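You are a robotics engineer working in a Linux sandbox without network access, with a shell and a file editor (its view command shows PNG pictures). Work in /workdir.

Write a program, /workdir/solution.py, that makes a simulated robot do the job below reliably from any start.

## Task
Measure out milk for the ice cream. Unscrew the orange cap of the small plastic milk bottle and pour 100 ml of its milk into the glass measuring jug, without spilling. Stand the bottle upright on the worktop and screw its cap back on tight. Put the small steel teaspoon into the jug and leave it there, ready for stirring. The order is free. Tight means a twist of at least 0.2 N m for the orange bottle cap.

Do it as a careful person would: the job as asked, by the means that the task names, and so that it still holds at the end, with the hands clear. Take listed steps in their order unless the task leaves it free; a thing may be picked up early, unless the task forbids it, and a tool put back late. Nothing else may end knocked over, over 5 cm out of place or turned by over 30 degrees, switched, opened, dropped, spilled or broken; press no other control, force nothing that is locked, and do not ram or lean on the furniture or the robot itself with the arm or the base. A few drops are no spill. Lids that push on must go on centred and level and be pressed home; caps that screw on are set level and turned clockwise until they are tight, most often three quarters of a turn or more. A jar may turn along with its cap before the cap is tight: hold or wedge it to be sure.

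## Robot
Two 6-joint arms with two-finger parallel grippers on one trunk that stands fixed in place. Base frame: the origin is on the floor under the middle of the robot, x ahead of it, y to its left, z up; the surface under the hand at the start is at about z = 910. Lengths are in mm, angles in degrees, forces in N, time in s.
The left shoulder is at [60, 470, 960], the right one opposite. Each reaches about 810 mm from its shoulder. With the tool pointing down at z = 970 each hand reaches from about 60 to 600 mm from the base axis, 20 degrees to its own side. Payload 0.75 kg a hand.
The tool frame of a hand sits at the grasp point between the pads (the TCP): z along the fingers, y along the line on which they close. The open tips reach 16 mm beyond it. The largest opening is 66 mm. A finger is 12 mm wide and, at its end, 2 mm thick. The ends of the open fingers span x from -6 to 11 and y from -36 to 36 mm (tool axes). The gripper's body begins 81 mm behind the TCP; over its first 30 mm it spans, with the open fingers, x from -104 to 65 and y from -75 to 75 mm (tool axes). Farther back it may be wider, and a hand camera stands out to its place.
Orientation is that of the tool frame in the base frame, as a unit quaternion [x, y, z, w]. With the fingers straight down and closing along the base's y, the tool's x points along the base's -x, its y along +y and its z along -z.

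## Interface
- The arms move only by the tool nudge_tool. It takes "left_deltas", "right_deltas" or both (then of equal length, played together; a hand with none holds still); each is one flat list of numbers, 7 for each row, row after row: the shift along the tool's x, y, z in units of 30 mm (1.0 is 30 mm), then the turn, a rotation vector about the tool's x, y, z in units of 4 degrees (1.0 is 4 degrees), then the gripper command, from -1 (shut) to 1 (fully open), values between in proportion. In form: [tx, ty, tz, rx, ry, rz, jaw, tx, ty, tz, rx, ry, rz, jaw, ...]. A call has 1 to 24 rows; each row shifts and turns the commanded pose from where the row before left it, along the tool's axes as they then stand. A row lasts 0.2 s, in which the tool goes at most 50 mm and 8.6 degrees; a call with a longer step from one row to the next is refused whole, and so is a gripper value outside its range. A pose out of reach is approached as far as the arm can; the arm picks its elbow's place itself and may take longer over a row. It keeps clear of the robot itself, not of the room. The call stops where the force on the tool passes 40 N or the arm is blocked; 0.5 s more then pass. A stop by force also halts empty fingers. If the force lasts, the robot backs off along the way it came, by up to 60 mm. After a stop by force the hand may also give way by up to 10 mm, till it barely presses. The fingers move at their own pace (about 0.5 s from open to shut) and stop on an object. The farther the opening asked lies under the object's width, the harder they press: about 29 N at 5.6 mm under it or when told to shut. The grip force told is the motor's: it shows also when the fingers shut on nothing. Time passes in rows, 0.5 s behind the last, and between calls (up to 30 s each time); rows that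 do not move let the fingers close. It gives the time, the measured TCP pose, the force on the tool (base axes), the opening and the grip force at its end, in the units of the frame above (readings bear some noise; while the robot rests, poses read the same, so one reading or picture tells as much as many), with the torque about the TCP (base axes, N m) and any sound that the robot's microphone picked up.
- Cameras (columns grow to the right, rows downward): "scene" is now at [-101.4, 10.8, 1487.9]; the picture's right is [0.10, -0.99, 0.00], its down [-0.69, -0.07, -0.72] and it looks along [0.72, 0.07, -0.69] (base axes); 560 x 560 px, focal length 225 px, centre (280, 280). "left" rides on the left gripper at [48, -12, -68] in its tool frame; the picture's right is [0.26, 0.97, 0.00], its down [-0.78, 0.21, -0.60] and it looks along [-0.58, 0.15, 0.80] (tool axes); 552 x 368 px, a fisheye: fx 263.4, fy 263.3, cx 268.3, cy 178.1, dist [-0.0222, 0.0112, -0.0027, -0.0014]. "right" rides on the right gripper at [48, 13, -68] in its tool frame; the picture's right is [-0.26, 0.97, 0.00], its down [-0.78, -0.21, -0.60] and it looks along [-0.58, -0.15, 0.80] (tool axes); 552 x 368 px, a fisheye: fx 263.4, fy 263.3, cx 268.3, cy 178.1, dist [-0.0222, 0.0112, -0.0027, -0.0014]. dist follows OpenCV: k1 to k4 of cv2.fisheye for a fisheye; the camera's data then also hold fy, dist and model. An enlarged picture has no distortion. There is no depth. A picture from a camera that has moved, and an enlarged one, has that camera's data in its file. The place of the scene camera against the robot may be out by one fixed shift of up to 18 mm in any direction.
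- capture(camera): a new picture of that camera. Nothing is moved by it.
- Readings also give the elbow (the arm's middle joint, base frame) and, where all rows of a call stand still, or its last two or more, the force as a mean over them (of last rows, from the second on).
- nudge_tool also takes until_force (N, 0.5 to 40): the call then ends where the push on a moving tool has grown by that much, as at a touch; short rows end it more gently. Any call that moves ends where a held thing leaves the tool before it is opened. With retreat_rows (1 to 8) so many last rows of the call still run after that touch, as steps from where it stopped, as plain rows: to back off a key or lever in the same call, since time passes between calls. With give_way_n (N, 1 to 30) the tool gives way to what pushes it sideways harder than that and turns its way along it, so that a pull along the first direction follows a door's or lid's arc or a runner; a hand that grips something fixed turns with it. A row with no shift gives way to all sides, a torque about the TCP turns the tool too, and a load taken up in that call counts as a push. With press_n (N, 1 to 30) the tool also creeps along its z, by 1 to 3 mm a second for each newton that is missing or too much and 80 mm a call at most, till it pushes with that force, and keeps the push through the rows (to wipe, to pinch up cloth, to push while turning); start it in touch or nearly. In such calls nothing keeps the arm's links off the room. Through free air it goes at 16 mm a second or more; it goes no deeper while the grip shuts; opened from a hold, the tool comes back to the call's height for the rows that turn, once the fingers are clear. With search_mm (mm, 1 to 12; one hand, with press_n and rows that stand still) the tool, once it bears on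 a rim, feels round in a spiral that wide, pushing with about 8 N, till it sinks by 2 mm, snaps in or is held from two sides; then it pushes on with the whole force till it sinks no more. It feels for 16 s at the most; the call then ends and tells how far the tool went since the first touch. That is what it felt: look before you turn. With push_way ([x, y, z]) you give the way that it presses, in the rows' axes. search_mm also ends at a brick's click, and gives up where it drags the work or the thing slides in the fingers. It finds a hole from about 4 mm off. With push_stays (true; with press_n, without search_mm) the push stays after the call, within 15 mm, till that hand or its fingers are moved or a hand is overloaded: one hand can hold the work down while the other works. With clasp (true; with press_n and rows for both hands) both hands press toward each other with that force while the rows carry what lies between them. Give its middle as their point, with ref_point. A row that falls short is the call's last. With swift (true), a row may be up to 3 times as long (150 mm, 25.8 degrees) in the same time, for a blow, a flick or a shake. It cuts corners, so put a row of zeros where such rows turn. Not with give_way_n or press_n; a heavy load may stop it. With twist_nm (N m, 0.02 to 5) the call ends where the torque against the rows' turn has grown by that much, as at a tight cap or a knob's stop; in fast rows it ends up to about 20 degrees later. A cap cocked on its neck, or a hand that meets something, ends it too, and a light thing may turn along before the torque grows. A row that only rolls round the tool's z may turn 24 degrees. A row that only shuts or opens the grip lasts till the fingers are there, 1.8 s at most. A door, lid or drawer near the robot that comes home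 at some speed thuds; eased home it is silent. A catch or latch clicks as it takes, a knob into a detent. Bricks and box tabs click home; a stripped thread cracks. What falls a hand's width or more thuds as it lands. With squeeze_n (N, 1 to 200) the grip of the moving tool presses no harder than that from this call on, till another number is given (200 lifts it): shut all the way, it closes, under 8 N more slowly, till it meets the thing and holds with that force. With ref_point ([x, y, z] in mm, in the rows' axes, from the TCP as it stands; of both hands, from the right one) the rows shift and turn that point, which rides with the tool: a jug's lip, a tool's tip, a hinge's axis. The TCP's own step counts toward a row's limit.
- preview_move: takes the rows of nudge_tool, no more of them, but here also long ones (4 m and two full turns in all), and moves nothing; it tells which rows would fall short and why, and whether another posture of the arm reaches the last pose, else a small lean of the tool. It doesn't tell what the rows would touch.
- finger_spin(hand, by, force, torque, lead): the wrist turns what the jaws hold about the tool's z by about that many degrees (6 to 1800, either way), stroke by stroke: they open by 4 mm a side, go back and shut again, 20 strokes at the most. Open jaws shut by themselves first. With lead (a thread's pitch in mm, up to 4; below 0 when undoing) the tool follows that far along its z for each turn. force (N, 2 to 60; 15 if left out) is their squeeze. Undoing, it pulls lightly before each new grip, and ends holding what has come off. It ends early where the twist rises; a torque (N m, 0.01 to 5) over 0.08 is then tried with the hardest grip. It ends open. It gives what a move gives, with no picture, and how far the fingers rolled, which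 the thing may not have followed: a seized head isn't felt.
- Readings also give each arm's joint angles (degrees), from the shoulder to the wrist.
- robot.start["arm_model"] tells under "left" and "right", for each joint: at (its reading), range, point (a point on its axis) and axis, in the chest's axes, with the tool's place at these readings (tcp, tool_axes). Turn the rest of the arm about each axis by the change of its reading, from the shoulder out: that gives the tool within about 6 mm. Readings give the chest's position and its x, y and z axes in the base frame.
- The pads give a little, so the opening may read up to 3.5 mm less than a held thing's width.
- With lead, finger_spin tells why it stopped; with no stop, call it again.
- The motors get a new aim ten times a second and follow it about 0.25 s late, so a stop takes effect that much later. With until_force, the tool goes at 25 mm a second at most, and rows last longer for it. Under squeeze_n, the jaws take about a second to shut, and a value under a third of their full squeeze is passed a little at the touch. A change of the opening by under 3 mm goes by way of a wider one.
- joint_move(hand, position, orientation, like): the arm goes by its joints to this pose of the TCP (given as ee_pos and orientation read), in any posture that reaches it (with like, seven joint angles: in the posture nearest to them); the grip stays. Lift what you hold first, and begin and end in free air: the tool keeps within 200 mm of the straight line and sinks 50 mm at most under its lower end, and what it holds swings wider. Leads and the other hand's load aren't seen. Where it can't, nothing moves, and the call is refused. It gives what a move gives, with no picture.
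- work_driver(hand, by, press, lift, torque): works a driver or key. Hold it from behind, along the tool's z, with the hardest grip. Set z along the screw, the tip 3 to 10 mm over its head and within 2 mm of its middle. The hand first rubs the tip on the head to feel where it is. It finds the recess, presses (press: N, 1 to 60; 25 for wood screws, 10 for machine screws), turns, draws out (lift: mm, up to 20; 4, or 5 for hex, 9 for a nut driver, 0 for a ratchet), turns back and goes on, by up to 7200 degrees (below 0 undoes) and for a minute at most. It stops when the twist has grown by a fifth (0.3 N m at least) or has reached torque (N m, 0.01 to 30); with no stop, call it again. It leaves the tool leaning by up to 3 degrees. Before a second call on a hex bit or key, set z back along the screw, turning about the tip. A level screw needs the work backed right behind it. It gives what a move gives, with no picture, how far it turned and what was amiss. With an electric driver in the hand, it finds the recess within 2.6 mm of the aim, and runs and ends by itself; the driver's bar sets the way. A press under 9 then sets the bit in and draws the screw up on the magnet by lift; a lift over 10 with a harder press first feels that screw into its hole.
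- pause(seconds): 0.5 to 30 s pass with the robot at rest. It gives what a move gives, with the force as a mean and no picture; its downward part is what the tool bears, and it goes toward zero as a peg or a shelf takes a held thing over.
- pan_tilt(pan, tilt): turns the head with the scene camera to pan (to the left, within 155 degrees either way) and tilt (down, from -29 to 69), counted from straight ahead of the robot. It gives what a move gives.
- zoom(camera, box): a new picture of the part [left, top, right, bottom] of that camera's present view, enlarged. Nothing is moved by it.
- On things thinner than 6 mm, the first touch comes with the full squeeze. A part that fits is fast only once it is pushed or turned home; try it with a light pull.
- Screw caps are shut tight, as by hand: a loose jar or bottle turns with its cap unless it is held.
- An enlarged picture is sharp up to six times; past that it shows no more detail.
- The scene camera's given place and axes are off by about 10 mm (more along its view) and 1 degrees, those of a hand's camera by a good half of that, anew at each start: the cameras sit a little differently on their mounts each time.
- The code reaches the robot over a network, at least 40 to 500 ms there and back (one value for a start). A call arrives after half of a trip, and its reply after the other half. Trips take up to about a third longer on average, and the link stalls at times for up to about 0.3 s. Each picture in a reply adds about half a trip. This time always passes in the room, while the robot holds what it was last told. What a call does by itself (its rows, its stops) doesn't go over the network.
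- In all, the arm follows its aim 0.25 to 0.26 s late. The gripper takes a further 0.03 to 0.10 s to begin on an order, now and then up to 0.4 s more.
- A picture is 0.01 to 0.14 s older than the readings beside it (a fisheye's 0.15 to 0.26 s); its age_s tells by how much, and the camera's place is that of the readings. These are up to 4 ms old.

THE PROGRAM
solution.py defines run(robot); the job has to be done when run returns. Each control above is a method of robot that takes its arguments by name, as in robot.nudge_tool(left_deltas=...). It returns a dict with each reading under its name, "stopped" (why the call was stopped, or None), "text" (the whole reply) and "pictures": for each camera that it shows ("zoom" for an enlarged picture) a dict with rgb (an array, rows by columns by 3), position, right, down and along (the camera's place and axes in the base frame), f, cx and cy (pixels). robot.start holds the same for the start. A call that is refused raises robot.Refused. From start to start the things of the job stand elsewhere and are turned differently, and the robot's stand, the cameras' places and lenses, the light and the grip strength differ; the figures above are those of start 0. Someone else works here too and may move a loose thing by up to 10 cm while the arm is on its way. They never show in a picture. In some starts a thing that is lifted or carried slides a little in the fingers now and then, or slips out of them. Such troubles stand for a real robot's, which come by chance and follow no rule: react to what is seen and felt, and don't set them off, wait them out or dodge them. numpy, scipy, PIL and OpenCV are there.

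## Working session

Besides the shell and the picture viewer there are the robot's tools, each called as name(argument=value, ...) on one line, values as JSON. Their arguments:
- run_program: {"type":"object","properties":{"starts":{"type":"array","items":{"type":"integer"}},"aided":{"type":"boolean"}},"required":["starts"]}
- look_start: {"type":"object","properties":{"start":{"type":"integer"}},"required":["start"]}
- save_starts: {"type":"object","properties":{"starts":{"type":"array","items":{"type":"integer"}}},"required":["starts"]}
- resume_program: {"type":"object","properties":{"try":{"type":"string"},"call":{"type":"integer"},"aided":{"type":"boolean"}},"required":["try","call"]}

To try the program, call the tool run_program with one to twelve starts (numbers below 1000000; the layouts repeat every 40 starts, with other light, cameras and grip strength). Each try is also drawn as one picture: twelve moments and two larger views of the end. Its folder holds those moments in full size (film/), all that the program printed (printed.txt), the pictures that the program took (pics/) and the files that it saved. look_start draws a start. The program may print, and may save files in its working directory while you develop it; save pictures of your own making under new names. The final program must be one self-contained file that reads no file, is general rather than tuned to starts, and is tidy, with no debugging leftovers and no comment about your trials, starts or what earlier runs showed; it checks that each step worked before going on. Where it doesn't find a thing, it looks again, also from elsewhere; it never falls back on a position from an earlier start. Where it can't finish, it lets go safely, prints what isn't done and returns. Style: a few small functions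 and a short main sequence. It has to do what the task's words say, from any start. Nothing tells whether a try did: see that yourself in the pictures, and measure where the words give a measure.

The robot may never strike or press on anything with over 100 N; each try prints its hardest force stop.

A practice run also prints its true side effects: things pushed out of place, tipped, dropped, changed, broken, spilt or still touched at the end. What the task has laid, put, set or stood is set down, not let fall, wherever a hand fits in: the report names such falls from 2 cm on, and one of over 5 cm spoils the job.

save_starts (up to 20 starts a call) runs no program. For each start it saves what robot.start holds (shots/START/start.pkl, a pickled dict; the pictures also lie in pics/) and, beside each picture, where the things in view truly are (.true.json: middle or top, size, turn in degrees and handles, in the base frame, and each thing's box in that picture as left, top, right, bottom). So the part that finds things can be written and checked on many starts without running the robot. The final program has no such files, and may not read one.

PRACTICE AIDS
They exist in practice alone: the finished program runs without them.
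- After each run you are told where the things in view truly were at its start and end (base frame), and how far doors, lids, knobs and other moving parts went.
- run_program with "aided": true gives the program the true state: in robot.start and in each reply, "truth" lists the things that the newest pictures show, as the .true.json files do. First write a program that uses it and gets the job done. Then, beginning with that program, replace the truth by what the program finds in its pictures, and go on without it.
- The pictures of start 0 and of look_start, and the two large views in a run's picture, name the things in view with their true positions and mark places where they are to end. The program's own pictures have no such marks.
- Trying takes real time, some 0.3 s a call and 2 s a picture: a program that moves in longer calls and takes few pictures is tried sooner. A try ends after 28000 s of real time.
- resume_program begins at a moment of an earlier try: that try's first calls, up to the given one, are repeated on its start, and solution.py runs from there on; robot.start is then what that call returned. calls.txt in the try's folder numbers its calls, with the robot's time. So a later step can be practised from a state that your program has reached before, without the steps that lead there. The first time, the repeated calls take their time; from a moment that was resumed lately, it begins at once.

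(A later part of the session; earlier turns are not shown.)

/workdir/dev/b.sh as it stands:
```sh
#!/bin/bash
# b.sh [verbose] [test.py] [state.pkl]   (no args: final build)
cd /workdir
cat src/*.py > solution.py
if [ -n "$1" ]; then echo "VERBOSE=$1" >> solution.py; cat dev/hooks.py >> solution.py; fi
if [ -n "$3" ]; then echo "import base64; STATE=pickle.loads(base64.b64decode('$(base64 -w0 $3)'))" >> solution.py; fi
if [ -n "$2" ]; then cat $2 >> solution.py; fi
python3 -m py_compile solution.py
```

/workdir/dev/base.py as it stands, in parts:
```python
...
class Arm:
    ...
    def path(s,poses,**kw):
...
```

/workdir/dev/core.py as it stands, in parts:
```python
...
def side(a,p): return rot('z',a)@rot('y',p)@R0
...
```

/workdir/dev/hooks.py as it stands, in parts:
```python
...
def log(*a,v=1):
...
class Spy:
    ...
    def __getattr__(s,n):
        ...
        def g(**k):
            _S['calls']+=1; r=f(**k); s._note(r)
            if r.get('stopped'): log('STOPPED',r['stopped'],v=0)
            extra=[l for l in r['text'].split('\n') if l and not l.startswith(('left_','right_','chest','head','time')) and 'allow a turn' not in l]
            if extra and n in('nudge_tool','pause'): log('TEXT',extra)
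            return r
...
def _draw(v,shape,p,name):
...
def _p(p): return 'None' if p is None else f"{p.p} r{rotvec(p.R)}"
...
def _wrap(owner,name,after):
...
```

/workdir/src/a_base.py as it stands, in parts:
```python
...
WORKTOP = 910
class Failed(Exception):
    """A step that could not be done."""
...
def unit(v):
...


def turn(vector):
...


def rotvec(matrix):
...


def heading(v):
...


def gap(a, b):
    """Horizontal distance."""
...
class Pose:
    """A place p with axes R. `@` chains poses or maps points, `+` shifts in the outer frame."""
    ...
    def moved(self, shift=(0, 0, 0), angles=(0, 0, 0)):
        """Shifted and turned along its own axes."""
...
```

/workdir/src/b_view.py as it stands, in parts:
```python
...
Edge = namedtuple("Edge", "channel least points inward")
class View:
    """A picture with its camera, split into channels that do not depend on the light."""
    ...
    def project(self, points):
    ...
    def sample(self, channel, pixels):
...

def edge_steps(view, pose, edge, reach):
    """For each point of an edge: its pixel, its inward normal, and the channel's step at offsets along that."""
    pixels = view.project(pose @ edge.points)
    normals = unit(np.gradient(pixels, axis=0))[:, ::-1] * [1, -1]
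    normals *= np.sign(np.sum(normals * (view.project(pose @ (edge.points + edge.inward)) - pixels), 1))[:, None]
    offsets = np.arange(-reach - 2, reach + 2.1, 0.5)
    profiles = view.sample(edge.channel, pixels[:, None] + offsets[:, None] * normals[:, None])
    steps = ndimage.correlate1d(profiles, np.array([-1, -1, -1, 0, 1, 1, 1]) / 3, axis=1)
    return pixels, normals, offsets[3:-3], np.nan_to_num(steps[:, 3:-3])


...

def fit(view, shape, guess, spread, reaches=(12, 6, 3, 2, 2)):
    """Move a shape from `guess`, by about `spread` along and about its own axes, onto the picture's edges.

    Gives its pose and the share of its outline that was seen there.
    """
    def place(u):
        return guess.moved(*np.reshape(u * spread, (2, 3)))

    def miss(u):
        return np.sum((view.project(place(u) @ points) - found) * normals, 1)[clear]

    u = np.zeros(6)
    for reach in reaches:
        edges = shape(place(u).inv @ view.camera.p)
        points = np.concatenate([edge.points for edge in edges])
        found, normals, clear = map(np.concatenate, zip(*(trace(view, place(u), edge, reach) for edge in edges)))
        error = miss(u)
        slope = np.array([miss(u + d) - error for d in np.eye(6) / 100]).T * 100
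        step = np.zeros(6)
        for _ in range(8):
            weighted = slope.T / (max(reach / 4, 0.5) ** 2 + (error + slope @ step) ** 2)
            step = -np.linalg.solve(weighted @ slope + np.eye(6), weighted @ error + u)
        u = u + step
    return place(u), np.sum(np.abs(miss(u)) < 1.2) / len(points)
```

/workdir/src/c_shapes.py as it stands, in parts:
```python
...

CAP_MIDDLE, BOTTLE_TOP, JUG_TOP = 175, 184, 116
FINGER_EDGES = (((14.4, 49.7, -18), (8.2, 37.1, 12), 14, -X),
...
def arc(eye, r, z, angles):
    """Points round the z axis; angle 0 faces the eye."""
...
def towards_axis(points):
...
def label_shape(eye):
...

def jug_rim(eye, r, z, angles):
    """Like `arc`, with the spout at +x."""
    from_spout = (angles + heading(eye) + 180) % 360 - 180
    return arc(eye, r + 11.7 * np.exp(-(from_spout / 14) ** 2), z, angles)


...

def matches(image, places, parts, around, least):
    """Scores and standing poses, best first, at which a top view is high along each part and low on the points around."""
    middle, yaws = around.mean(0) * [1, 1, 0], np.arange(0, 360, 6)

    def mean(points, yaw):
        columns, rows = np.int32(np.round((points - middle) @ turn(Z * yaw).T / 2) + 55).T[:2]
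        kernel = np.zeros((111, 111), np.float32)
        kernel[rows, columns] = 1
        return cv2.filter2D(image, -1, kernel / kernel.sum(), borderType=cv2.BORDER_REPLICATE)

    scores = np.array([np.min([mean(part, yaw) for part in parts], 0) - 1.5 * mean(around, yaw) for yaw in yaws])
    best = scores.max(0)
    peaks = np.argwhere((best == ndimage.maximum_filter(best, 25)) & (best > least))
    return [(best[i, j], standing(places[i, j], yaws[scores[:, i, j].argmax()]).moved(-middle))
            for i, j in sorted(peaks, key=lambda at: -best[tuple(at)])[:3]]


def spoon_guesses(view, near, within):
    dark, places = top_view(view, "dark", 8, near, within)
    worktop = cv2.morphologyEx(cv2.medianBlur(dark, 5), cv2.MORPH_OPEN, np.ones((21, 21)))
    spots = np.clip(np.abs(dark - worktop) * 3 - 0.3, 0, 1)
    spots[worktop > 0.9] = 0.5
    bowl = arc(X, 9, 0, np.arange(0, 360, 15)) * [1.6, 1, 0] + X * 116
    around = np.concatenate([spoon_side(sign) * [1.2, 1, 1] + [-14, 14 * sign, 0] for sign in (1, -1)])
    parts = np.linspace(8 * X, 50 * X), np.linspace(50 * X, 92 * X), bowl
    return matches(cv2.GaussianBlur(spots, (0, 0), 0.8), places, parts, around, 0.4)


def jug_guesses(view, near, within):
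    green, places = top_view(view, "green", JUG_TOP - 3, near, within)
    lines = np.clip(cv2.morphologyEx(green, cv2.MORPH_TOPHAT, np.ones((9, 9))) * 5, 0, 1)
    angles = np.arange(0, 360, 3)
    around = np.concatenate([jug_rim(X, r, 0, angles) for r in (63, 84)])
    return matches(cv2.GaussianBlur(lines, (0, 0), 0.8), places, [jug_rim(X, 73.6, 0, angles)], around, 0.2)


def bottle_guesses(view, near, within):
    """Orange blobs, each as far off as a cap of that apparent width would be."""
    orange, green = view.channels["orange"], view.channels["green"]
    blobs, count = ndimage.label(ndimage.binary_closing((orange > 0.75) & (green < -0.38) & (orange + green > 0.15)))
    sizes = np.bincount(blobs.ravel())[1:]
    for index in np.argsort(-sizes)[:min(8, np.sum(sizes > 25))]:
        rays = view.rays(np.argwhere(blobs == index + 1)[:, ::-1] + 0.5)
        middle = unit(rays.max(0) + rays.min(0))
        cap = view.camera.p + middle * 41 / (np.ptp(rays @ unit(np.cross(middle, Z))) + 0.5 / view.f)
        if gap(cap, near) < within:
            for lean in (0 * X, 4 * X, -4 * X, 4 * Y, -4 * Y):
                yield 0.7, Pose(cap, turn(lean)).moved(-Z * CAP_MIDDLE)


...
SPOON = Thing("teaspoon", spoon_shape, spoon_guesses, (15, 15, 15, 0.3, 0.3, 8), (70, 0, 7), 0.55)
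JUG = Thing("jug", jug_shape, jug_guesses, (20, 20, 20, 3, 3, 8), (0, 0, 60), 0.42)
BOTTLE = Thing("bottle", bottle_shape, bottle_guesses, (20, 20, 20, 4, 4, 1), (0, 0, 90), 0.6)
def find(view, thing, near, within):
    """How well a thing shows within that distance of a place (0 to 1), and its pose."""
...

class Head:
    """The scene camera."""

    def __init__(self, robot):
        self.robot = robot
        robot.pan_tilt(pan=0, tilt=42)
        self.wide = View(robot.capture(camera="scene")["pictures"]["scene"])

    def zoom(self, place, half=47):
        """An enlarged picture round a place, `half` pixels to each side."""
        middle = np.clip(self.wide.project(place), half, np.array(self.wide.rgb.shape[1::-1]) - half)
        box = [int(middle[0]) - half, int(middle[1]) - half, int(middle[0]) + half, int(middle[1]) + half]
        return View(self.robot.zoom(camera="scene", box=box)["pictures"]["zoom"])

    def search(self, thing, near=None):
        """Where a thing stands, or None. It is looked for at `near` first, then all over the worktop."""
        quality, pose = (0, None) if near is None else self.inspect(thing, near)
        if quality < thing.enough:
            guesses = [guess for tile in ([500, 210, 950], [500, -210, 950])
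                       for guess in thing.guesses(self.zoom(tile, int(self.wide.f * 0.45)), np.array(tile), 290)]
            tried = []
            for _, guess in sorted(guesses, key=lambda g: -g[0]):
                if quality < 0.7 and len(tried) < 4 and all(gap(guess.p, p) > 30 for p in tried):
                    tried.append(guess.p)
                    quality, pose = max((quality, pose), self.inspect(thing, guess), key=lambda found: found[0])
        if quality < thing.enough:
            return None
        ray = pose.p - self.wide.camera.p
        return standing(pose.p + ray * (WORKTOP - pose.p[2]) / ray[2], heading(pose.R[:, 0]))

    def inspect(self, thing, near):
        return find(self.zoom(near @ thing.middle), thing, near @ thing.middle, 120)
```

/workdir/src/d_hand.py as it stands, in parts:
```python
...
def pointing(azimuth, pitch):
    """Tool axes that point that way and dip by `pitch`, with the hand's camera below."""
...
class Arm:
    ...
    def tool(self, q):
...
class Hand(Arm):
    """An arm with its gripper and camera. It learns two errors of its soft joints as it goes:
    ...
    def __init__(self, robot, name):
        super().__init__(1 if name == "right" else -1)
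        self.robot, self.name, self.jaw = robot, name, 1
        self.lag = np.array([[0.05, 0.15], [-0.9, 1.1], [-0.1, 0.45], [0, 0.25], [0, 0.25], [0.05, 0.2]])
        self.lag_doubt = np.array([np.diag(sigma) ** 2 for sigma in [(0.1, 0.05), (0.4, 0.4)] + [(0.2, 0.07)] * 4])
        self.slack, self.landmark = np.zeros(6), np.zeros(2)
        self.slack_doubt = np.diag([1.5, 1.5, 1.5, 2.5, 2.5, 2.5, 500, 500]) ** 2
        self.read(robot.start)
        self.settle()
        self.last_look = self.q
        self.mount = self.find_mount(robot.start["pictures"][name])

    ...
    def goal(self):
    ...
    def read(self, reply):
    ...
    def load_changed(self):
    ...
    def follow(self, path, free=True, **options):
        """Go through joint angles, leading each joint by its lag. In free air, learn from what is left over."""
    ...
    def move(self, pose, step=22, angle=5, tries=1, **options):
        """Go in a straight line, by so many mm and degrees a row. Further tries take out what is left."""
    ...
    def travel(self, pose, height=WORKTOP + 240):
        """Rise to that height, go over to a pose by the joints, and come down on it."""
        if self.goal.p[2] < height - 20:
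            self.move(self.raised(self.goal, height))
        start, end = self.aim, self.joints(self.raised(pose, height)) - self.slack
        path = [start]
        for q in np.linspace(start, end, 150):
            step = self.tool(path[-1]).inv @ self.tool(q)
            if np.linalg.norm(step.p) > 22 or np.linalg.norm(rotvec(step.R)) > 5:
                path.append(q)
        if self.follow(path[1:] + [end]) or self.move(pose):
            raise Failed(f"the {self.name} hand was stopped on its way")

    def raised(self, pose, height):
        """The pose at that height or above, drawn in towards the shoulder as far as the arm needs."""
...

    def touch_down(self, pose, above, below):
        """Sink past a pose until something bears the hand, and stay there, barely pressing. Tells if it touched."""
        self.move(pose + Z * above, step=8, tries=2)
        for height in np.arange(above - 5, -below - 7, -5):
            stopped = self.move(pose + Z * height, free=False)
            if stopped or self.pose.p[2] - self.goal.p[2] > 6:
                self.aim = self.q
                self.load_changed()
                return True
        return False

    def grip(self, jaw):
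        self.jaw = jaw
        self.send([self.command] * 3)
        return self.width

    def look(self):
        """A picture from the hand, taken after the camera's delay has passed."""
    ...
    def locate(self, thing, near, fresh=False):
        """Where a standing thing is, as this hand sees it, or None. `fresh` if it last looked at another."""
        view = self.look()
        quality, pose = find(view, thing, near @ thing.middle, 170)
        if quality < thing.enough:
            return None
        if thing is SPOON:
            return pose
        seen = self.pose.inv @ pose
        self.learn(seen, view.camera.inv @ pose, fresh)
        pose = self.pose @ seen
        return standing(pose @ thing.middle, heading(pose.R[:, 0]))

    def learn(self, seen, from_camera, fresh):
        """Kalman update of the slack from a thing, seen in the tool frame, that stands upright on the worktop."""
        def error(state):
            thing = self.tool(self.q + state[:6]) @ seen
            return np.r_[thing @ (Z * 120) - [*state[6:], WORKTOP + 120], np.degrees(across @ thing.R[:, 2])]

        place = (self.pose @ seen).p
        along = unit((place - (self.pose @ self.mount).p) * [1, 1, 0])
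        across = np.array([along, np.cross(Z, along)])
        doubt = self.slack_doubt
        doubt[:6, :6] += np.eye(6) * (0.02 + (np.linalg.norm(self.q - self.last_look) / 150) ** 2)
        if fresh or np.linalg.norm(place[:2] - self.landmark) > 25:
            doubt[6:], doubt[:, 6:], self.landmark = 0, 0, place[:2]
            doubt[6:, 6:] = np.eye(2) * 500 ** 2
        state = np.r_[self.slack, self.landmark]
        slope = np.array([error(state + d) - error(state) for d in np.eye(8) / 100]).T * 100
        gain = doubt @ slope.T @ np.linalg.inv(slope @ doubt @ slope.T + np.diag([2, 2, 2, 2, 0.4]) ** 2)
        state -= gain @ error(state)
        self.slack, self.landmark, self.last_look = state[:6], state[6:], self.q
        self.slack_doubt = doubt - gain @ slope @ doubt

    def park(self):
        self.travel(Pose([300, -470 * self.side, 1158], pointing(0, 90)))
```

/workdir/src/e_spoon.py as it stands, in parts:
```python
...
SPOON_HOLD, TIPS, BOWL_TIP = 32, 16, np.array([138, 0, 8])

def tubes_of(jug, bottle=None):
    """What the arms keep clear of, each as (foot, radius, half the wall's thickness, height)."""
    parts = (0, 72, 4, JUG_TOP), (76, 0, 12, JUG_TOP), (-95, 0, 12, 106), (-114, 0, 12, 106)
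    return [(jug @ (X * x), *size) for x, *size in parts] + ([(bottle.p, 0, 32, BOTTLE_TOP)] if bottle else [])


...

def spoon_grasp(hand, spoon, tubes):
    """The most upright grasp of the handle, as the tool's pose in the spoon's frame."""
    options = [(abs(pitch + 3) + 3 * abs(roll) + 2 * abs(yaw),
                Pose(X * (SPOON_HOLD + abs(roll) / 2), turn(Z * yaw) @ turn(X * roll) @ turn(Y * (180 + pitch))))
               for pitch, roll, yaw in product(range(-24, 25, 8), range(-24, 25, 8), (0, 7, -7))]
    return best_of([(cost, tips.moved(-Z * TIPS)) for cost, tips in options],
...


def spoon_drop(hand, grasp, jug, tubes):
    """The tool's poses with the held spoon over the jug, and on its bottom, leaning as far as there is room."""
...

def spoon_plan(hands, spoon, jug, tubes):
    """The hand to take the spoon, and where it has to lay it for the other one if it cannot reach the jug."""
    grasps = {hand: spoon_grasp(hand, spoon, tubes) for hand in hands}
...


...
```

View /tmp/a.png

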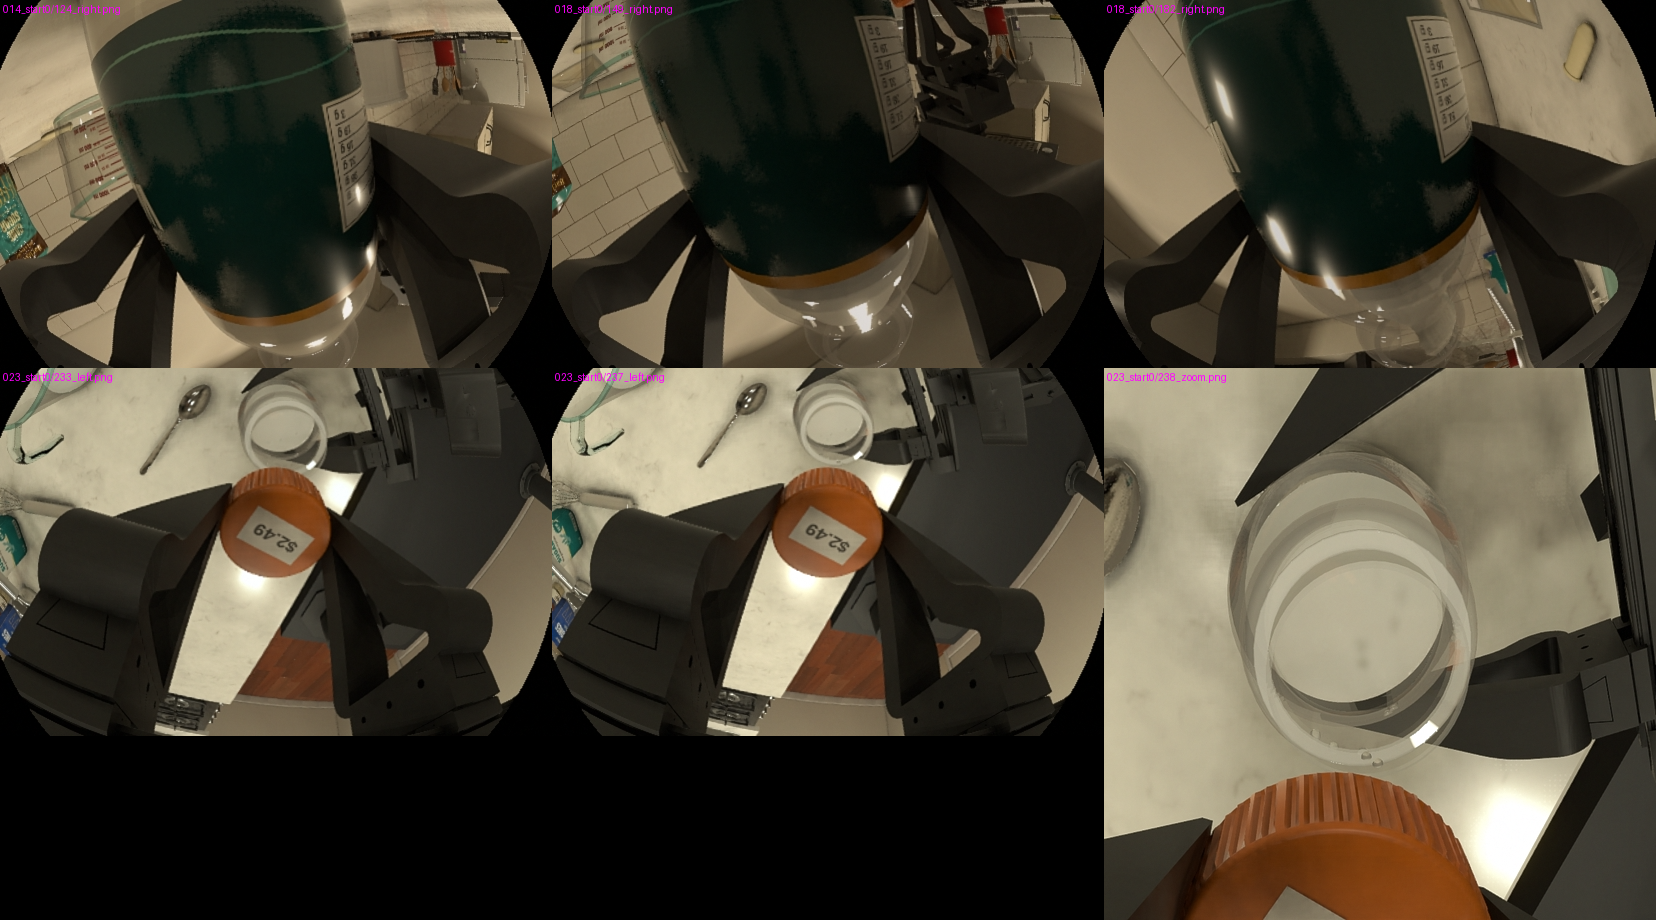

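```bash
cd /workdir; python3 - <<'E'
s=open('src/b_view.py').read()
a=s.index('def edge_steps'); b=s.index('def fit(')
s=s[:a]+'''def across(view, pose, edge, offsets):
    """An edge's pixels, their inward normals, and the channel's values at offsets along those."""
    pixels = view.project(pose @ edge.points)
    normals = unit(np.gradient(pixels, axis=0) + 1e-9)[:, ::-1] * [1, -1]
    normals *= np.sign(np.sum(normals * (view.project(pose @ (edge.points + edge.inward)) - pixels), 1))[:, None]
    return pixels, normals, view.sample(edge.channel, pixels[:, None] + offsets[:, None] * normals[:, None])


def contrast(view, pose, edges, offset=1.5):
    """How clearly the edges show just there, from -1 to 1."""
    steps = [np.diff(across(view, pose, edge, np.array([-offset, offset]))[2]) / (3 * edge.least) for edge in edges]
    return np.tanh(np.nan_to_num(np.concatenate(steps))).mean()


def sweep(view, shape, poses, offset=1.5):
    """Of some poses the one at which a shape shows most clearly."""
    return max(poses, key=lambda pose: contrast(view, pose, shape(pose.inv @ view.camera.p), offset))


def trace(view, pose, edge, reach):
    """The strongest step near each point of an edge: its pixel, the normal, and whether it is clear."""
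    offsets = np.arange(-reach - 2, reach + 2.1, 0.5)
    pixels, normals, values = across(view, pose, edge, offsets)
    steps = np.nan_to_num(ndimage.correlate1d(values, np.array([-1, -1, -1, 0, 1, 1, 1]) / 3, axis=1))
    best = np.argmax((steps * (1 - 0.4 * (offsets / reach) ** 2))[:, 4:-4], 1) + 4
    a, b, c = (steps[np.arange(len(best)), best + k] for k in (-1, 0, 1))
    offset = offsets[best] + np.clip((c - a) / np.maximum(2 * b - a - c, 1e-6), -2, 2) / 4
    return pixels + offset[:, None] * normals, normals, b > edge.least


'''+s[b:]
s+='''def zoom(robot, camera, view, place, half):
    """An enlarged picture round a place in a camera's present view, `half` pixels to each side."""
    column, row = np.clip(view.project(place), half, np.array(view.rgb.shape[1::-1]) - half).astype(int).tolist()
    box = [column - half, row - half, column + half, row + half]
    return View(robot.zoom(camera=camera, box=box)["pictures"]["zoom"], view.camera)


'''
open('src/b_view.py','w').write(s)

s=open('src/c_shapes.py').read()
s=s.replace('''def jug_rim(''','''def held_bottle_shape(eye):
    front = np.linspace(-40, 40, 25)
    return label_shape(eye)[:3] + [Edge("orange", 0.12, arc(eye, 31.2, 81.7, front), Z),
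                                   Edge("orange", 0.12, arc(eye, 31.2, 86, front), -Z)]


def neck_shape(eye):
    """The bright flange under the thread."""
    outer, inner = (arc(eye, r, NECK, np.arange(0, 360, 6)) for r in (20.7, 17.7))
    return [Edge("bright", 0.02, outer, towards_axis(outer)), Edge("bright", 0.02, inner, -towards_axis(inner))]


def jug_rim(''')
s=s.replace("CAP_MIDDLE, BOTTLE_TOP, JUG_TOP = 175, 184, 116","NECK, CAP_MIDDLE, BOTTLE_TOP, JUG_TOP = 164, 175, 184, 116")
s=s.replace("def matches(image, places, parts, around, least):","def matches(image, places, parts, around, yaws, least):")
s=s.replace("    middle, yaws = around.mean(0) * [1, 1, 0], np.arange(0, 360, 6)\n","    middle = around.mean(0) * [1, 1, 0]\n")
s=s.replace("places, parts, around, 0.4)","places, parts, around, range(0, 360, 6), 0.4)")
a=s.index("    angles = np.arange(0, 360, 3)"); b=s.index("def bottle_guesses")
s=s[:a]+'''    inside, rim, outside = (arc(X, r, 0, np.arange(0, 360, 3)) for r in (63, 73.6, 84))
    for score, guess in matches(cv2.GaussianBlur(lines, (0, 0), 1), places, [rim], np.r_[inside, outside], [0], 0.15):
        pose = fit(view, jug_shape, guess, (20, 20, 20, 1, 1, 0.01), (20, 12, 6, 3))[0]
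        yield score, sweep(view, jug_shape, [pose.moved(angles=Z * yaw) for yaw in range(0, 360, 4)])


'''+s[b:]
a=s.index("class Head:")
s=s[:a]+'''class Head:
    """The scene camera. Its tilt and height are corrected by the jug, which stands upright on the worktop."""

    def __init__(self, robot):
        self.robot = robot
        robot.pan_tilt(pan=0, tilt=42)
        self.wide = View(robot.capture(camera="scene")["pictures"]["scene"])
        jug, camera = self.locate(JUG), self.wide.camera
        if jug:
            level = turn(np.degrees(np.cross(jug.R[:, 2], Z)))
            self.wide.camera = Pose([*camera.p[:2], WORKTOP - (level @ (jug.p - camera.p))[2]], level @ camera.R)

    def zoom(self, place, half=47):
        return zoom(self.robot, "scene", self.wide, place, half)

    def inspect(self, thing, near):
        return find(self.zoom(near @ thing.middle), thing, near @ thing.middle, 120)

    def locate(self, thing, near=None):
        """A thing's pose, or None. It is looked for at `near` first, then all over the worktop."""
        quality, pose = self.inspect(thing, near) if near else (0, None)
        if quality < thing.enough:
            guesses = [guess for tile in np.array([[500, 210, 950], [500, -210, 950]])
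                       for guess in thing.guesses(self.zoom(tile, int(self.wide.f * 0.45)), tile, 290)]
            tried = []
            for _, guess in sorted(guesses, key=lambda pair: -pair[0]):
                if quality < 0.7 and len(tried) < 4 and all(gap(guess.p, place) > 30 for place in tried):
                    tried.append(guess.p)
                    quality, pose = max((quality, pose), self.inspect(thing, guess), key=lambda pair: pair[0])
        return pose if quality >= thing.enough else None

    def standing(self, thing, near=None):
        """Like `locate`, with the distance taken from where the line of sight meets the worktop."""
        pose = self.locate(thing, near)
        if pose:
            ray = pose.p - self.wide.camera.p
            return standing(pose.p + ray * (WORKTOP - pose.p[2]) / ray[2], heading(pose.R[:, 0]))
        return None


'''
open('src/c_shapes.py','w').write(s)

s=open('src/d_hand.py').read()
s=s.replace("        self.last_look = self.q\n        self.mount","        self.last_look, self.sighting = self.q, None\n        self.mount")
a=s.index("    def touch_down"); b=s.index("    def grip(")
s=s[:a]+'''    def touch_down(self, pose, above, below):
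        """Sink past a pose until something bears the hand, and stay there, barely pressing. Tells if it touched."""
        self.move(pose + Z * above, step=10)
        for height in np.arange(above - 4, -below - 6, -4):
            if self.move(pose + Z * height, free=False) or self.pose.p[2] - self.goal.p[2] > 4.5:
                self.follow([self.q], free=False)
                self.load_changed()
                return True
        return False

'''+s[b:]
s=s.replace("self.learn(seen, view.camera.inv @ pose, fresh)","self.learn(seen, fresh)").replace("def learn(self, seen, from_camera, fresh)","def learn(self, seen, fresh)")
s=s.replace("np.degrees(across @ thing.R[:, 2])","np.degrees(axes @ thing.R[:, 2])").replace("across = np.array([along","axes = np.array([along")
s=s.replace('''    def park(self):''','''    def own(self, pose):
        """A pose that the head gave, shifted to where this hand finds it."""
        if self.sighting is None:
            return pose
        q, seen, by_head = self.sighting
        return pose + (self.tool(q + self.slack) @ seen - by_head) * [1, 1, 0]

    def park(self):''')
s=s.replace("        for q in np.linspace(start, end, 150):\n            step = self.tool(path[-1]).inv @ self.tool(q)\n            if np.linalg.norm(step.p) > 22 or np.linalg.norm(rotvec(step.R)) > 5:","        for q in np.linspace(start, end, 150):\n            step = self.tool(path[-1]).inv @ self.tool(q)\n            if np.linalg.norm(step.p) > 26 or np.linalg.norm(rotvec(step.R)) > 6:")
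open('src/d_hand.py','w').write(s)
E
cat > src/e_scene.py <<'E'
# ---------------------------------------------------------------- the scene

def best_of(options, rooms, wanted=10):
    """Of (cost, option) pairs the cheapest with the wanted room, else the one with most: its room and itself."""
    best = -np.inf, None
    for _, option in sorted(options, key=lambda pair: pair[0]):
        room = min(rooms(option))
        if room > best[0] + 1:
            best = room, option
        if room >= wanted:
            break
    return best


class Scene:
    """The head, the hands, and where the head last saw the things."""

    def __init__(self, robot):
        self.robot, self.places = robot, {}
        self.hands = [Hand(robot, "left"), Hand(robot, "right")]
        self.clear()
        self.head = Head(robot)

    def clear(self):
        for hand in self.hands:
            if abs(hand.pose.p[1]) < 440 and hand.jaw > -1:
                hand.park()

    def look_for(self, thing, again=True):
        """Where a thing stands now. If it does not show, look again with the empty hands out of the way."""
        place = self.head.standing(thing, self.places.get(thing))
        if not place and again:
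            self.clear()
            place = self.head.standing(thing)
            if not place:
                raise Failed(f"the {thing.name} was not found")
        self.places[thing] = place or self.places[thing]
        return self.places[thing]

    def tubes(self, hand, bottle=True):
        """What a hand keeps clear of, each as (foot, radius, half the wall's thickness, height)."""
        parts = (0, 72, 4, JUG_TOP), (76, 0, 12, JUG_TOP), (-95, 0, 12, 106), (-114, 0, 12, 106)
        tubes = [(hand.own(self.places[JUG]) @ (X * x), *size) for x, *size in parts]
        return tubes + [(hand.own(self.places[BOTTLE]).p, 0, 32, BOTTLE_TOP)] * bottle

    def sight(self, hand):
        """Let a hand and the head look at the jug, so that the hand can use what the head sees."""
        for swing in (0, 25, -25):
            jug = hand.own(self.places[JUG])
            azimuth = heading(jug.p - hand.shoulder) + swing
            hand.travel(hand.raised(Pose(jug.p + turn(Z * azimuth) @ [-190, 0, 240], pointing(azimuth, 60)), 0))
            seen, by_head = hand.locate(JUG, jug, fresh=True), self.look_for(JUG, again=False)
            if seen and gap(seen.p, by_head.p) < 70:
                hand.sighting = hand.q, hand.pose.inv @ seen.p, by_head.p
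                return
        raise Failed(f"the {hand.name} hand did not see the jug")


E
git mv 2>/dev/null; mv src/e_spoon.py src/f_spoon.py; python3 - <<'E'
s=open('/workdir/src/f_spoon.py').read()
a=s.index('def tubes_of'); b=s.index('def spoon_grasp')
s=s[:a]+s[b:]
a=s.index('def spoon_plan')
s=s[:a]+'''def spoon_plan(scene):
    """The hand to take the spoon, and where it has to lay it for the other one if it cannot reach the jug."""
    spoon, jug, tubes, grasps, merits = scene.places[SPOON], scene.places[JUG], scene.tubes, {}, {}
    for hand in scene.hands:
        room, grasp = grasps[hand] = spoon_grasp(hand, hand.own(spoon), tubes(hand))
        room = min(room, spoon_drop(hand, grasp, hand.own(jug), tubes(hand))[0])
        if room > 3:
            merits[hand] = min(room, 8) + 30 * abs(grasp.R[2, 2])
    if merits:
        return max(merits, key=merits.get), None
    taker, other = sorted(scene.hands, key=lambda hand: gap(hand.shoulder, jug.p))
    giver = other if grasps[other][0] > -5 else taker
    upright = Pose([SPOON_HOLD, 0, TIPS], turn(Y * 180))

    def rooms(place):
        yield giver.room(giver.own(place) @ grasps[giver][1], tubes(giver))
        yield from (taker.room(taker.own(place) @ upright + Z * height, tubes(taker)) for height in (0, 45))

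    options = [(abs(x - 380) + abs(y) / 2 + abs(yaw - 20) / 3, standing([x, y], yaw).moved(-X * SPOON_HOLD))
               for x, y, yaw in product((380, 420), (0, 60, -60), range(-100, 101, 20))]
    return giver, best_of(options, rooms)[1]


def pick_spoon(scene, hand):
    """Grip the handle with the fingertips and lift it. Gives the grasp, or None."""
    spoon, hand.jaw = hand.own(scene.places[SPOON]), 1
    for height in (100, 45, 45, 45):
        room, grasp = spoon_grasp(hand, spoon, scene.tubes(hand))
        if room < -5:
            return None
        over = hand.raised(spoon @ grasp, WORKTOP + TIPS + height)
        (hand.travel if height > 45 or gap(over.p, hand.goal.p) > 60 else hand.move)(over)
        spoon, before = hand.locate(SPOON, spoon), spoon
        if not spoon:
            return None
        if height == 45 and gap(spoon @ SPOON.middle, before @ SPOON.middle) < 15:
            break
    spoon, hand.jaw = standing(spoon.p, heading(spoon.R[:, 0])), 0.3
    hand.touch_down(spoon @ grasp, 14, 22)
    held = hand.pose
    hand.grip(-1)
    hand.move(held + Z * 40, step=10)
    if 1.5 < hand.width < 14:
        return grasp
    lay_spoon(hand, held)
    return None


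def lay_spoon(hand, pose):
    hand.touch_down(pose, 14, 22)
    hand.grip(0.3)
    hand.move(pose + Z * 45)


def stand_spoon(scene, hand, grasp):
    """Stand the held spoon in the jug and let it lean there."""
    for _ in range(4):
        planned = scene.places[JUG]
        jug = hand.own(planned)
        over, inside = spoon_drop(hand, grasp, jug, scene.tubes(hand))[1]
        hand.travel(over, WORKTOP + 270)
        if gap(scene.look_for(JUG, again=False).p, planned.p) < 10:
            break
    hand.move(inside + Z * 60, step=14)
    seen, share = fit(hand.look(), jug_shape, jug, (8, 8, 8, 0.2, 0.2, 3), (20, 12, 6, 3, 2))
    if share > 0.25:
        over, inside = over + (seen.p - jug.p), inside + (seen.p - jug.p)
    hand.move(inside + Z * 20, step=12)
    hand.move(inside + Z * 2, step=6)
    hand.grip(0)
    hand.move(inside.moved(-Z * 15) + Z * 20, step=8)
    hand.move(over.moved(-Z * 15))


def put_spoon_in_jug(scene):
    for _ in range(6):
        scene.look_for(SPOON)
        hand, relay = spoon_plan(scene)
        if not hand.sighting:
            scene.sight(hand)
        grasp = pick_spoon(scene, hand)
        if grasp and relay:
            hand.travel(hand.own(relay) @ grasp + Z * 30, WORKTOP + 220)
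            lay_spoon(hand, hand.own(relay) @ grasp)
        elif grasp:
            stand_spoon(scene, hand, grasp)
        hand.jaw = 1
        hand.park()
        if grasp and not relay:
            return
    raise Failed("the teaspoon could not be put into the jug")


'''
open('/workdir/src/f_spoon.py','w').write(s)
E
sed -i "s/'allow a turn' not in l\]/'allow a turn' not in l and not l.startswith(('stops so far','stopped in'))]/; s/log('STOPPED',r\['stopped'\],v=0)/log('STOPPED',r['stopped'][:110],v=0)/" dev/hooks.py
cat >> dev/hooks.py <<'E'
_wrap(None,'fit',lambda r,view,shape,guess,spread,*a,**k:(log('fit',shape.__name__,round(r[1],2),_p(r[0]),'d',r[0].p-guess.p,v=2),_draw(view,shape,r[0],shape.__name__)) if sys._getframe(2).f_code.co_name not in('find','jug_guesses','find_mount') else 0)
import sys
E
cat > dev/u1.py <<'E'
def test(robot):
    scene=Scene(robot); scene.look_for(JUG); scene.look_for(BOTTLE)
    put_spoon_in_jug(scene); scene.head.zoom(scene.places[JUG]@JUG.middle)
E
dev/b.sh 2 dev/u1.py
```

```text
(no output)
```

run_program(starts=[0,26,39], aided=true)

```text
start 0: the program ran to its end; ended at 68 s after 46 calls; force stops 0; side effects: none; picture: runs/027_start0/film.png
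truly, at the start (base frame, mm): small milk bottle middle [647.0, -234.0, 1000.0], turned -5.0 degrees; glass measuring jug middle [625.0, 109.0, 968.0], turned -84.0 degrees; quartz worktop top [630.0, -40.0, 910.0], turned -90.0 degrees; teaspoon middle [464.0, 175.0, 917.0], turned -118.0 degrees; steel pot middle [661.0, 466.0, 1000.0], turned -64.0 degrees; orange bottle cap middle [647.0, -234.0, 1085.0], turned -5.0 degrees; top left drawer unit drawer middle [472.0, 622.0, 779.0], slid to 0.0 (shut 0.0, open 475.0)
truly, at the end (base frame, mm): small milk bottle middle [647.0, -234.0, 1000.0], turned -5.0 degrees; glass measuring jug middle [624.0, 109.0, 968.0], turned -85.0 degrees; quartz worktop top [630.0, -40.0, 910.0], turned -90.0 degrees; teaspoon middle [628.0, 79.0, 957.0], turned 120.0 degrees; steel pot middle [661.0, 466.0, 1000.0], turned -64.0 degrees; orange bottle cap middle [647.0, -234.0, 1085.0], turned -5.0 degrees; top left drawer unit drawer middle [472.0, 622.0, 779.0], slid to 0.0 (shut 0.0, open 475.0)
truly, parts that move: top left drawer unit drawer slides from 0 (shut) to 475 (open) mm: 0 at the start, 0 to 0 on the way, 0 at the end
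    1 find jug 0.65 [598.4  77.9 885.2] r[ -1.3   0.9 -83.9] ng jug:[625.0, 109.0, 968.0],-84.0,0
    1 find jug 0.79 [613.3  81.6 909.9] r[ -0.   -0.  -83.9] ng jug:[625.0, 109.0, 968.0],-84.0,0
    1 find bottle 0.81 [ 642.7 -239.8  904.3] r[ 0.3  0.6 -0. ] bottle:[647.0, -234.0, 1000.0],-5.0,0
    1 find teaspoon 0.74 [490.6 237.2 900.8] r[  -0.     0.2 -116.7] aspoon:[464.0, 175.0, 917.0],-118.0,0
   16 find jug 0.52 [628.8  99.3 897.8] r[ -0.5   2.6 -82.9] ng jug:[625.0, 109.0, 968.0],-84.0,0
   16 find jug 0.79 [613.4  81.7 909.9] r[  0.   -0.  -83.9] ng jug:[625.0, 109.0, 968.0],-84.0,0
   23 find teaspoon 0.8 [496.2 228.3 893.9] r[  -0.    -0.  -113.9] aspoon:[464.0, 175.0, 917.0],-118.0,0
   26 find teaspoon 0.81 [500.4 236.4 907. ] r[  -0.3    0.1 -114.6] aspoon:[464.0, 175.0, 917.0],-118.0,0
   34 l touch True [0.7 0.9 4. ]
   36 l grip -1 7.7
   50 find jug 0.76 [613.4  81.6 909.9] r[ -0.   -0.  -83.9] ng jug:[625.0, 109.0, 968.0],-84.0,0
   53 fit jug_shape 0.33 [627.3  78.9 909.5] r[  0.1   0.  -82. ] d [-10.5 -14.6  -0.5]
   58 l grip 0 32.8

start 26: the program ran to its end; ended at 67 s after 46 calls; force stops 0; side effects: none; picture: runs/027_start26/film.png
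truly, at the start (base frame, mm): small milk bottle middle [414.0, -201.0, 1000.0], turned -76.0 degrees; glass measuring jug middle [580.0, -64.0, 968.0], turned 11.0 degrees; quartz worktop top [630.0, -40.0, 910.0], turned -90.0 degrees; teaspoon middle [377.0, 169.0, 917.0], turned -104.0 degrees; orange bottle cap middle [414.0, -201.0, 1085.0], turned -76.0 degrees; steel pot middle [661.0, 466.0, 1000.0], turned -64.0 degrees; black pot trivet middle [620.0, 550.0, 919.0], turned -90.0 degrees; top left drawer unit drawer middle [472.0, 622.0, 779.0], slid to 0.0 (shut 0.0, open 475.0)
truly, at the end (base frame, mm): small milk bottle middle [414.0, -201.0, 1000.0], turned -76.0 degrees; glass measuring jug middle [580.0, -64.0, 968.0], turned 11.0 degrees; quartz worktop top [630.0, -40.0, 910.0], turned -90.0 degrees; teaspoon middle [423.0, 16.0, 917.0], turned 19.0 degrees; orange bottle cap middle [414.0, -201.0, 1085.0], turned -76.0 degrees; latex finger cot middle [766.0, 1.0, 916.0], turned -28.0 degrees; short whisk middle [720.0, 328.0, 937.0], turned 2.0 degrees
truly, parts that move: top left drawer unit drawer slides from 0 (shut) to 475 (open) mm: 0 at the start, 0 to 0 on the way, 0 at the end; left base cupboard door turns from 0 (shut) to 108 (open) degrees: 0 at the start, 0 to 0 on the way, 0 at the end
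    1 find jug 0.73 [591.5 -68.3 896.9] r[-0.6  0.9 13. ] ng jug:[580.0, -64.0, 968.0],11.0,0
    1 find jug 0.72 [600.4 -60.8 910. ] r[ 0.  -0.  12.9] ng jug:[580.0, -64.0, 968.0],11.0,0
    1 find bottle 0.72 [ 418.8 -207.4  906.1] r[-0.2 -0.6  0.1] bottle:[414.0, -201.0, 1000.0],-76.0,0
    1 find teaspoon 0.68 [383.1 229.3 914.4] r[   0.     0.  -103.9] aspoon:[377.0, 169.0, 917.0],-104.0,0
    1 find teaspoon 0.48 [663.3   0.1 902.7] r[-0.1  0.2  8.1] aspoon:[377.0, 169.0, 917.0],-104.0,0
    1 find teaspoon 0.42 [750.7 326.4 893.2] r[  -0.    -0.  -178.1] aspoon:[377.0, 169.0, 917.0],-104.0,0
    1 find teaspoon 0.39 [800.6  29.  901.5] r[  -0.3   -0.  -162.5] aspoon:[377.0, 169.0, 917.0],-104.0,0
   24 find jug 0.59 [609.  -57.3 908.9] r[ 0.   0.3 15.4] ng jug:[580.0, -64.0, 968.0],11.0,0
   24 find jug 0.72 [600.5 -60.8 909.9] r[-0.  -0.  12.9] ng jug:[580.0, -64.0, 968.0],11.0,0
   32 find teaspoon 0.8 [396.1 236.1 904.8] r[  -0.2   -0.  -102.5] aspoon:[377.0, 169.0, 917.0],-104.0,0
   35 find teaspoon 0.78 [396.5 233.7 905. ] r[  -0.3   -0.  -103.2] aspoon:[377.0, 169.0, 917.0],-104.0,0
   45 l touch True [ 0.1 -0.5  0.3]
   46 l grip -1 7.3
   65 l touch True [ 0.8 -0.8 -0.2]
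   67 l grip 0.3 42.1
   67 Traceback (most recent call last):
  File "solution.py", line 867, in run
    try: (globals().get('test') or _run)(Spy(robot))
         ~~~~~~~~~~~~~~~~~~~~~~~~~~~~~~~^^^^^^^^^^^^
  File "solution.py", line 873, in test
    put_spoon_in_jug(scene); scene.head.zoom(scene.places[JUG]@JUG.middle)
    ~~~~~~~~~~~~~~~~^^^^^^^
  File "solution.py", line 792, in put_spoon_in_jug
    lay_spoon(hand, hand.own(relay) @ grasp)
    ~~~~~~~~~^^^^^^^^^^^^^^^^^^^^^^^^^^^^^^^
  File "solution.py", line 760, in lay_spoon
    hand.move(pose + Z * 45)
    ~~~~~~~~~^^^^^^^^^^^^^^^
  File "solution.py", line 530, in move
    stopped = self.follow(path, **options)
  File "solution.py", line 839, in g
    r=f(*a,**k); after(r,*a,**k); return r
  File "solution.py", line 504, in follow
    raise Failed(f"a pose is out of reach of the {self.name} hand")
<run_path>.Failed: a pose is out of reach of the left hand

start 39: the program ran to its end; ended at 176 s after 99 calls; force stops 0; side effects: none; picture: runs/027_start39/film.png
truly, at the start (base frame, mm): small milk bottle middle [597.0, -42.0, 1000.0], turned -43.0 degrees; glass measuring jug middle [566.0, 149.0, 968.0], turned -89.0 degrees; quartz worktop top [630.0, 60.0, 910.0], turned -90.0 degrees; teaspoon middle [424.0, 124.0, 917.0], turned 101.0 degrees; steel pot middle [661.0, 566.0, 1000.0], turned -64.0 degrees; top right drawer unit drawer middle [472.0, -606.0, 779.0], slid to 0.0 (shut 0.0, open 475.0)
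truly, at the end (base frame, mm): small milk bottle middle [597.0, -42.0, 1000.0], turned -43.0 degrees; glass measuring jug middle [550.0, 154.0, 968.0], turned -81.0 degrees; quartz worktop top [630.0, 60.0, 910.0], turned -90.0 degrees; teaspoon middle [559.0, 130.0, 957.0], turned 166.0 degrees; steel pot middle [661.0, 566.0, 1000.0], turned -64.0 degrees; black pot trivet middle [620.0, 650.0, 919.0], turned -90.0 degrees; top right drawer unit drawer middle [472.0, -606.0, 779.0], slid to 0.0 (shut 0.0, open 475.0)
truly, parts that move: top right drawer unit drawer slides from 0 (shut) to 475 (open) mm: 0 at the start, 0 to 0 on the way, 0 at the end; top left drawer unit drawer slides from 0 (shut) to 475 (open) mm: 0 at the start, 0 to 0 on the way, 0 at the end
    1 find jug 0.83 [579.7 122.5 895.4] r[ -0.2  -0.4 -88.6] ng jug:[566.0, 149.0, 968.0],-89.0,0
    1 find jug 0.78 [578.4 126.1 910.1] r[ -0.    0.  -88.6] ng jug:[566.0, 149.0, 968.0],-89.0,0
    1 find bottle 0.77 [617.1 -41.4 904.7] r[0.1 0.4 0.2] bottle:[597.0, -42.0, 1000.0],-43.0,0
    1 find teaspoon 0.73 [449.6  58.  902.5] r[ 0.1  0.1 97.1] aspoon:[424.0, 124.0, 917.0],101.0,0
   15 find jug 0.51 [570.2 114.9 920.1] r[ -2.4  -2.2 -87.9] ng jug:[566.0, 149.0, 968.0],-89.0,0
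   15 find jug 0.8 [578.6 126.1 910. ] r[ -0.   -0.  -88.7] ng jug:[566.0, 149.0, 968.0],-89.0,0
   24 find teaspoon 0.52 [442.2  63.4 904.9] r[  0.1  -0.2 102.4] aspoon:[424.0, 124.0, 917.0],101.0,0
   33 find teaspoon 0.74 [449.3  57.9 902.7] r[ 0.1  0.1 97.1] aspoon:[424.0, 124.0, 917.0],101.0,0
   41 find teaspoon 0.54 [443.2  58.5 907.6] r[  0.2  -0.3 102.5] aspoon:[424.0, 124.0, 917.0],101.0,0
   50 find teaspoon 0.75 [448.9  57.8 902.8] r[ 0.1  0.1 96.9] aspoon:[424.0, 124.0, 917.0],101.0,0
   56 TEXT ['left hand out of reach, approached as far as the arm can: row 16 (row 16: joint 5 at its end (1 is at the shoulder); short by 10.0 mm and 2.0 degrees)']
   58 find teaspoon 0.51 [438.5  94.4 872.5] r[ -0.    0.  101.5] aspoon:[424.0, 124.0, 917.0],101.0,0
   67 find teaspoon 0.75 [449.3  57.9 902.8] r[ 0.1  0.  97.1] aspoon:[424.0, 124.0, 917.0],101.0,0
   74 find teaspoon 0.58 [439.1  83.8 884.6] r[ -0.1   0.  102.1] aspoon:[424.0, 124.0, 917.0],101.0,0
   78 find teaspoon 0.67 [440.2  60.7 902.9] r[ -0.2   0.1 102.6] aspoon:[424.0, 124.0, 917.0],101.0,0
   82 find teaspoon 0.77 [439.3  62.1 904.4] r[  0.1  -0.3 102.1] aspoon:[424.0, 124.0, 917.0],101.0,0
   90 l touch True [ 11.  -12.3   3.8]
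   92 l grip -1 0.0
  100 l touch True [-1.5 -0.9 -0.7]
  102 l grip 0.3 43.0
  110 find teaspoon 0.71 [470.3  68.  893.1] r[  0.2   0.4 102.9] aspoon:[430.0, 130.0, 917.0],107.0,5
  118 find teaspoon 0.71 [453.   71.6 901.6] r[  0.2  -0.1 108.8] aspoon:[430.0, 130.0, 917.0],107.0,5
  122 find teaspoon 0.69 [452.5  67.9 902.4] r[ -0.    0.  108.5] aspoon:[430.0, 130.0, 917.0],107.0,5
  131 l touch True [-1.9 -1.3  2.6]
  132 l grip -1 7.1
  150 find jug 0.41 [579.3 124.5 910.5] r[  0.1   0.1 -86.1] ng jug:[566.0, 147.0, 968.0],-86.0,0
  150 find jug 0.41 [579.5 124.5 910.3] r[  0.1   0.1 -86. ] ng jug:[566.0, 147.0, 968.0],-86.0,0
  154 fit jug_shape 0.11 [560.8 126.5 906.2] r[  0.1   0.1 -86.5] d [-11.9  -5.   -3.8]
  164 l grip 0 26.9
```

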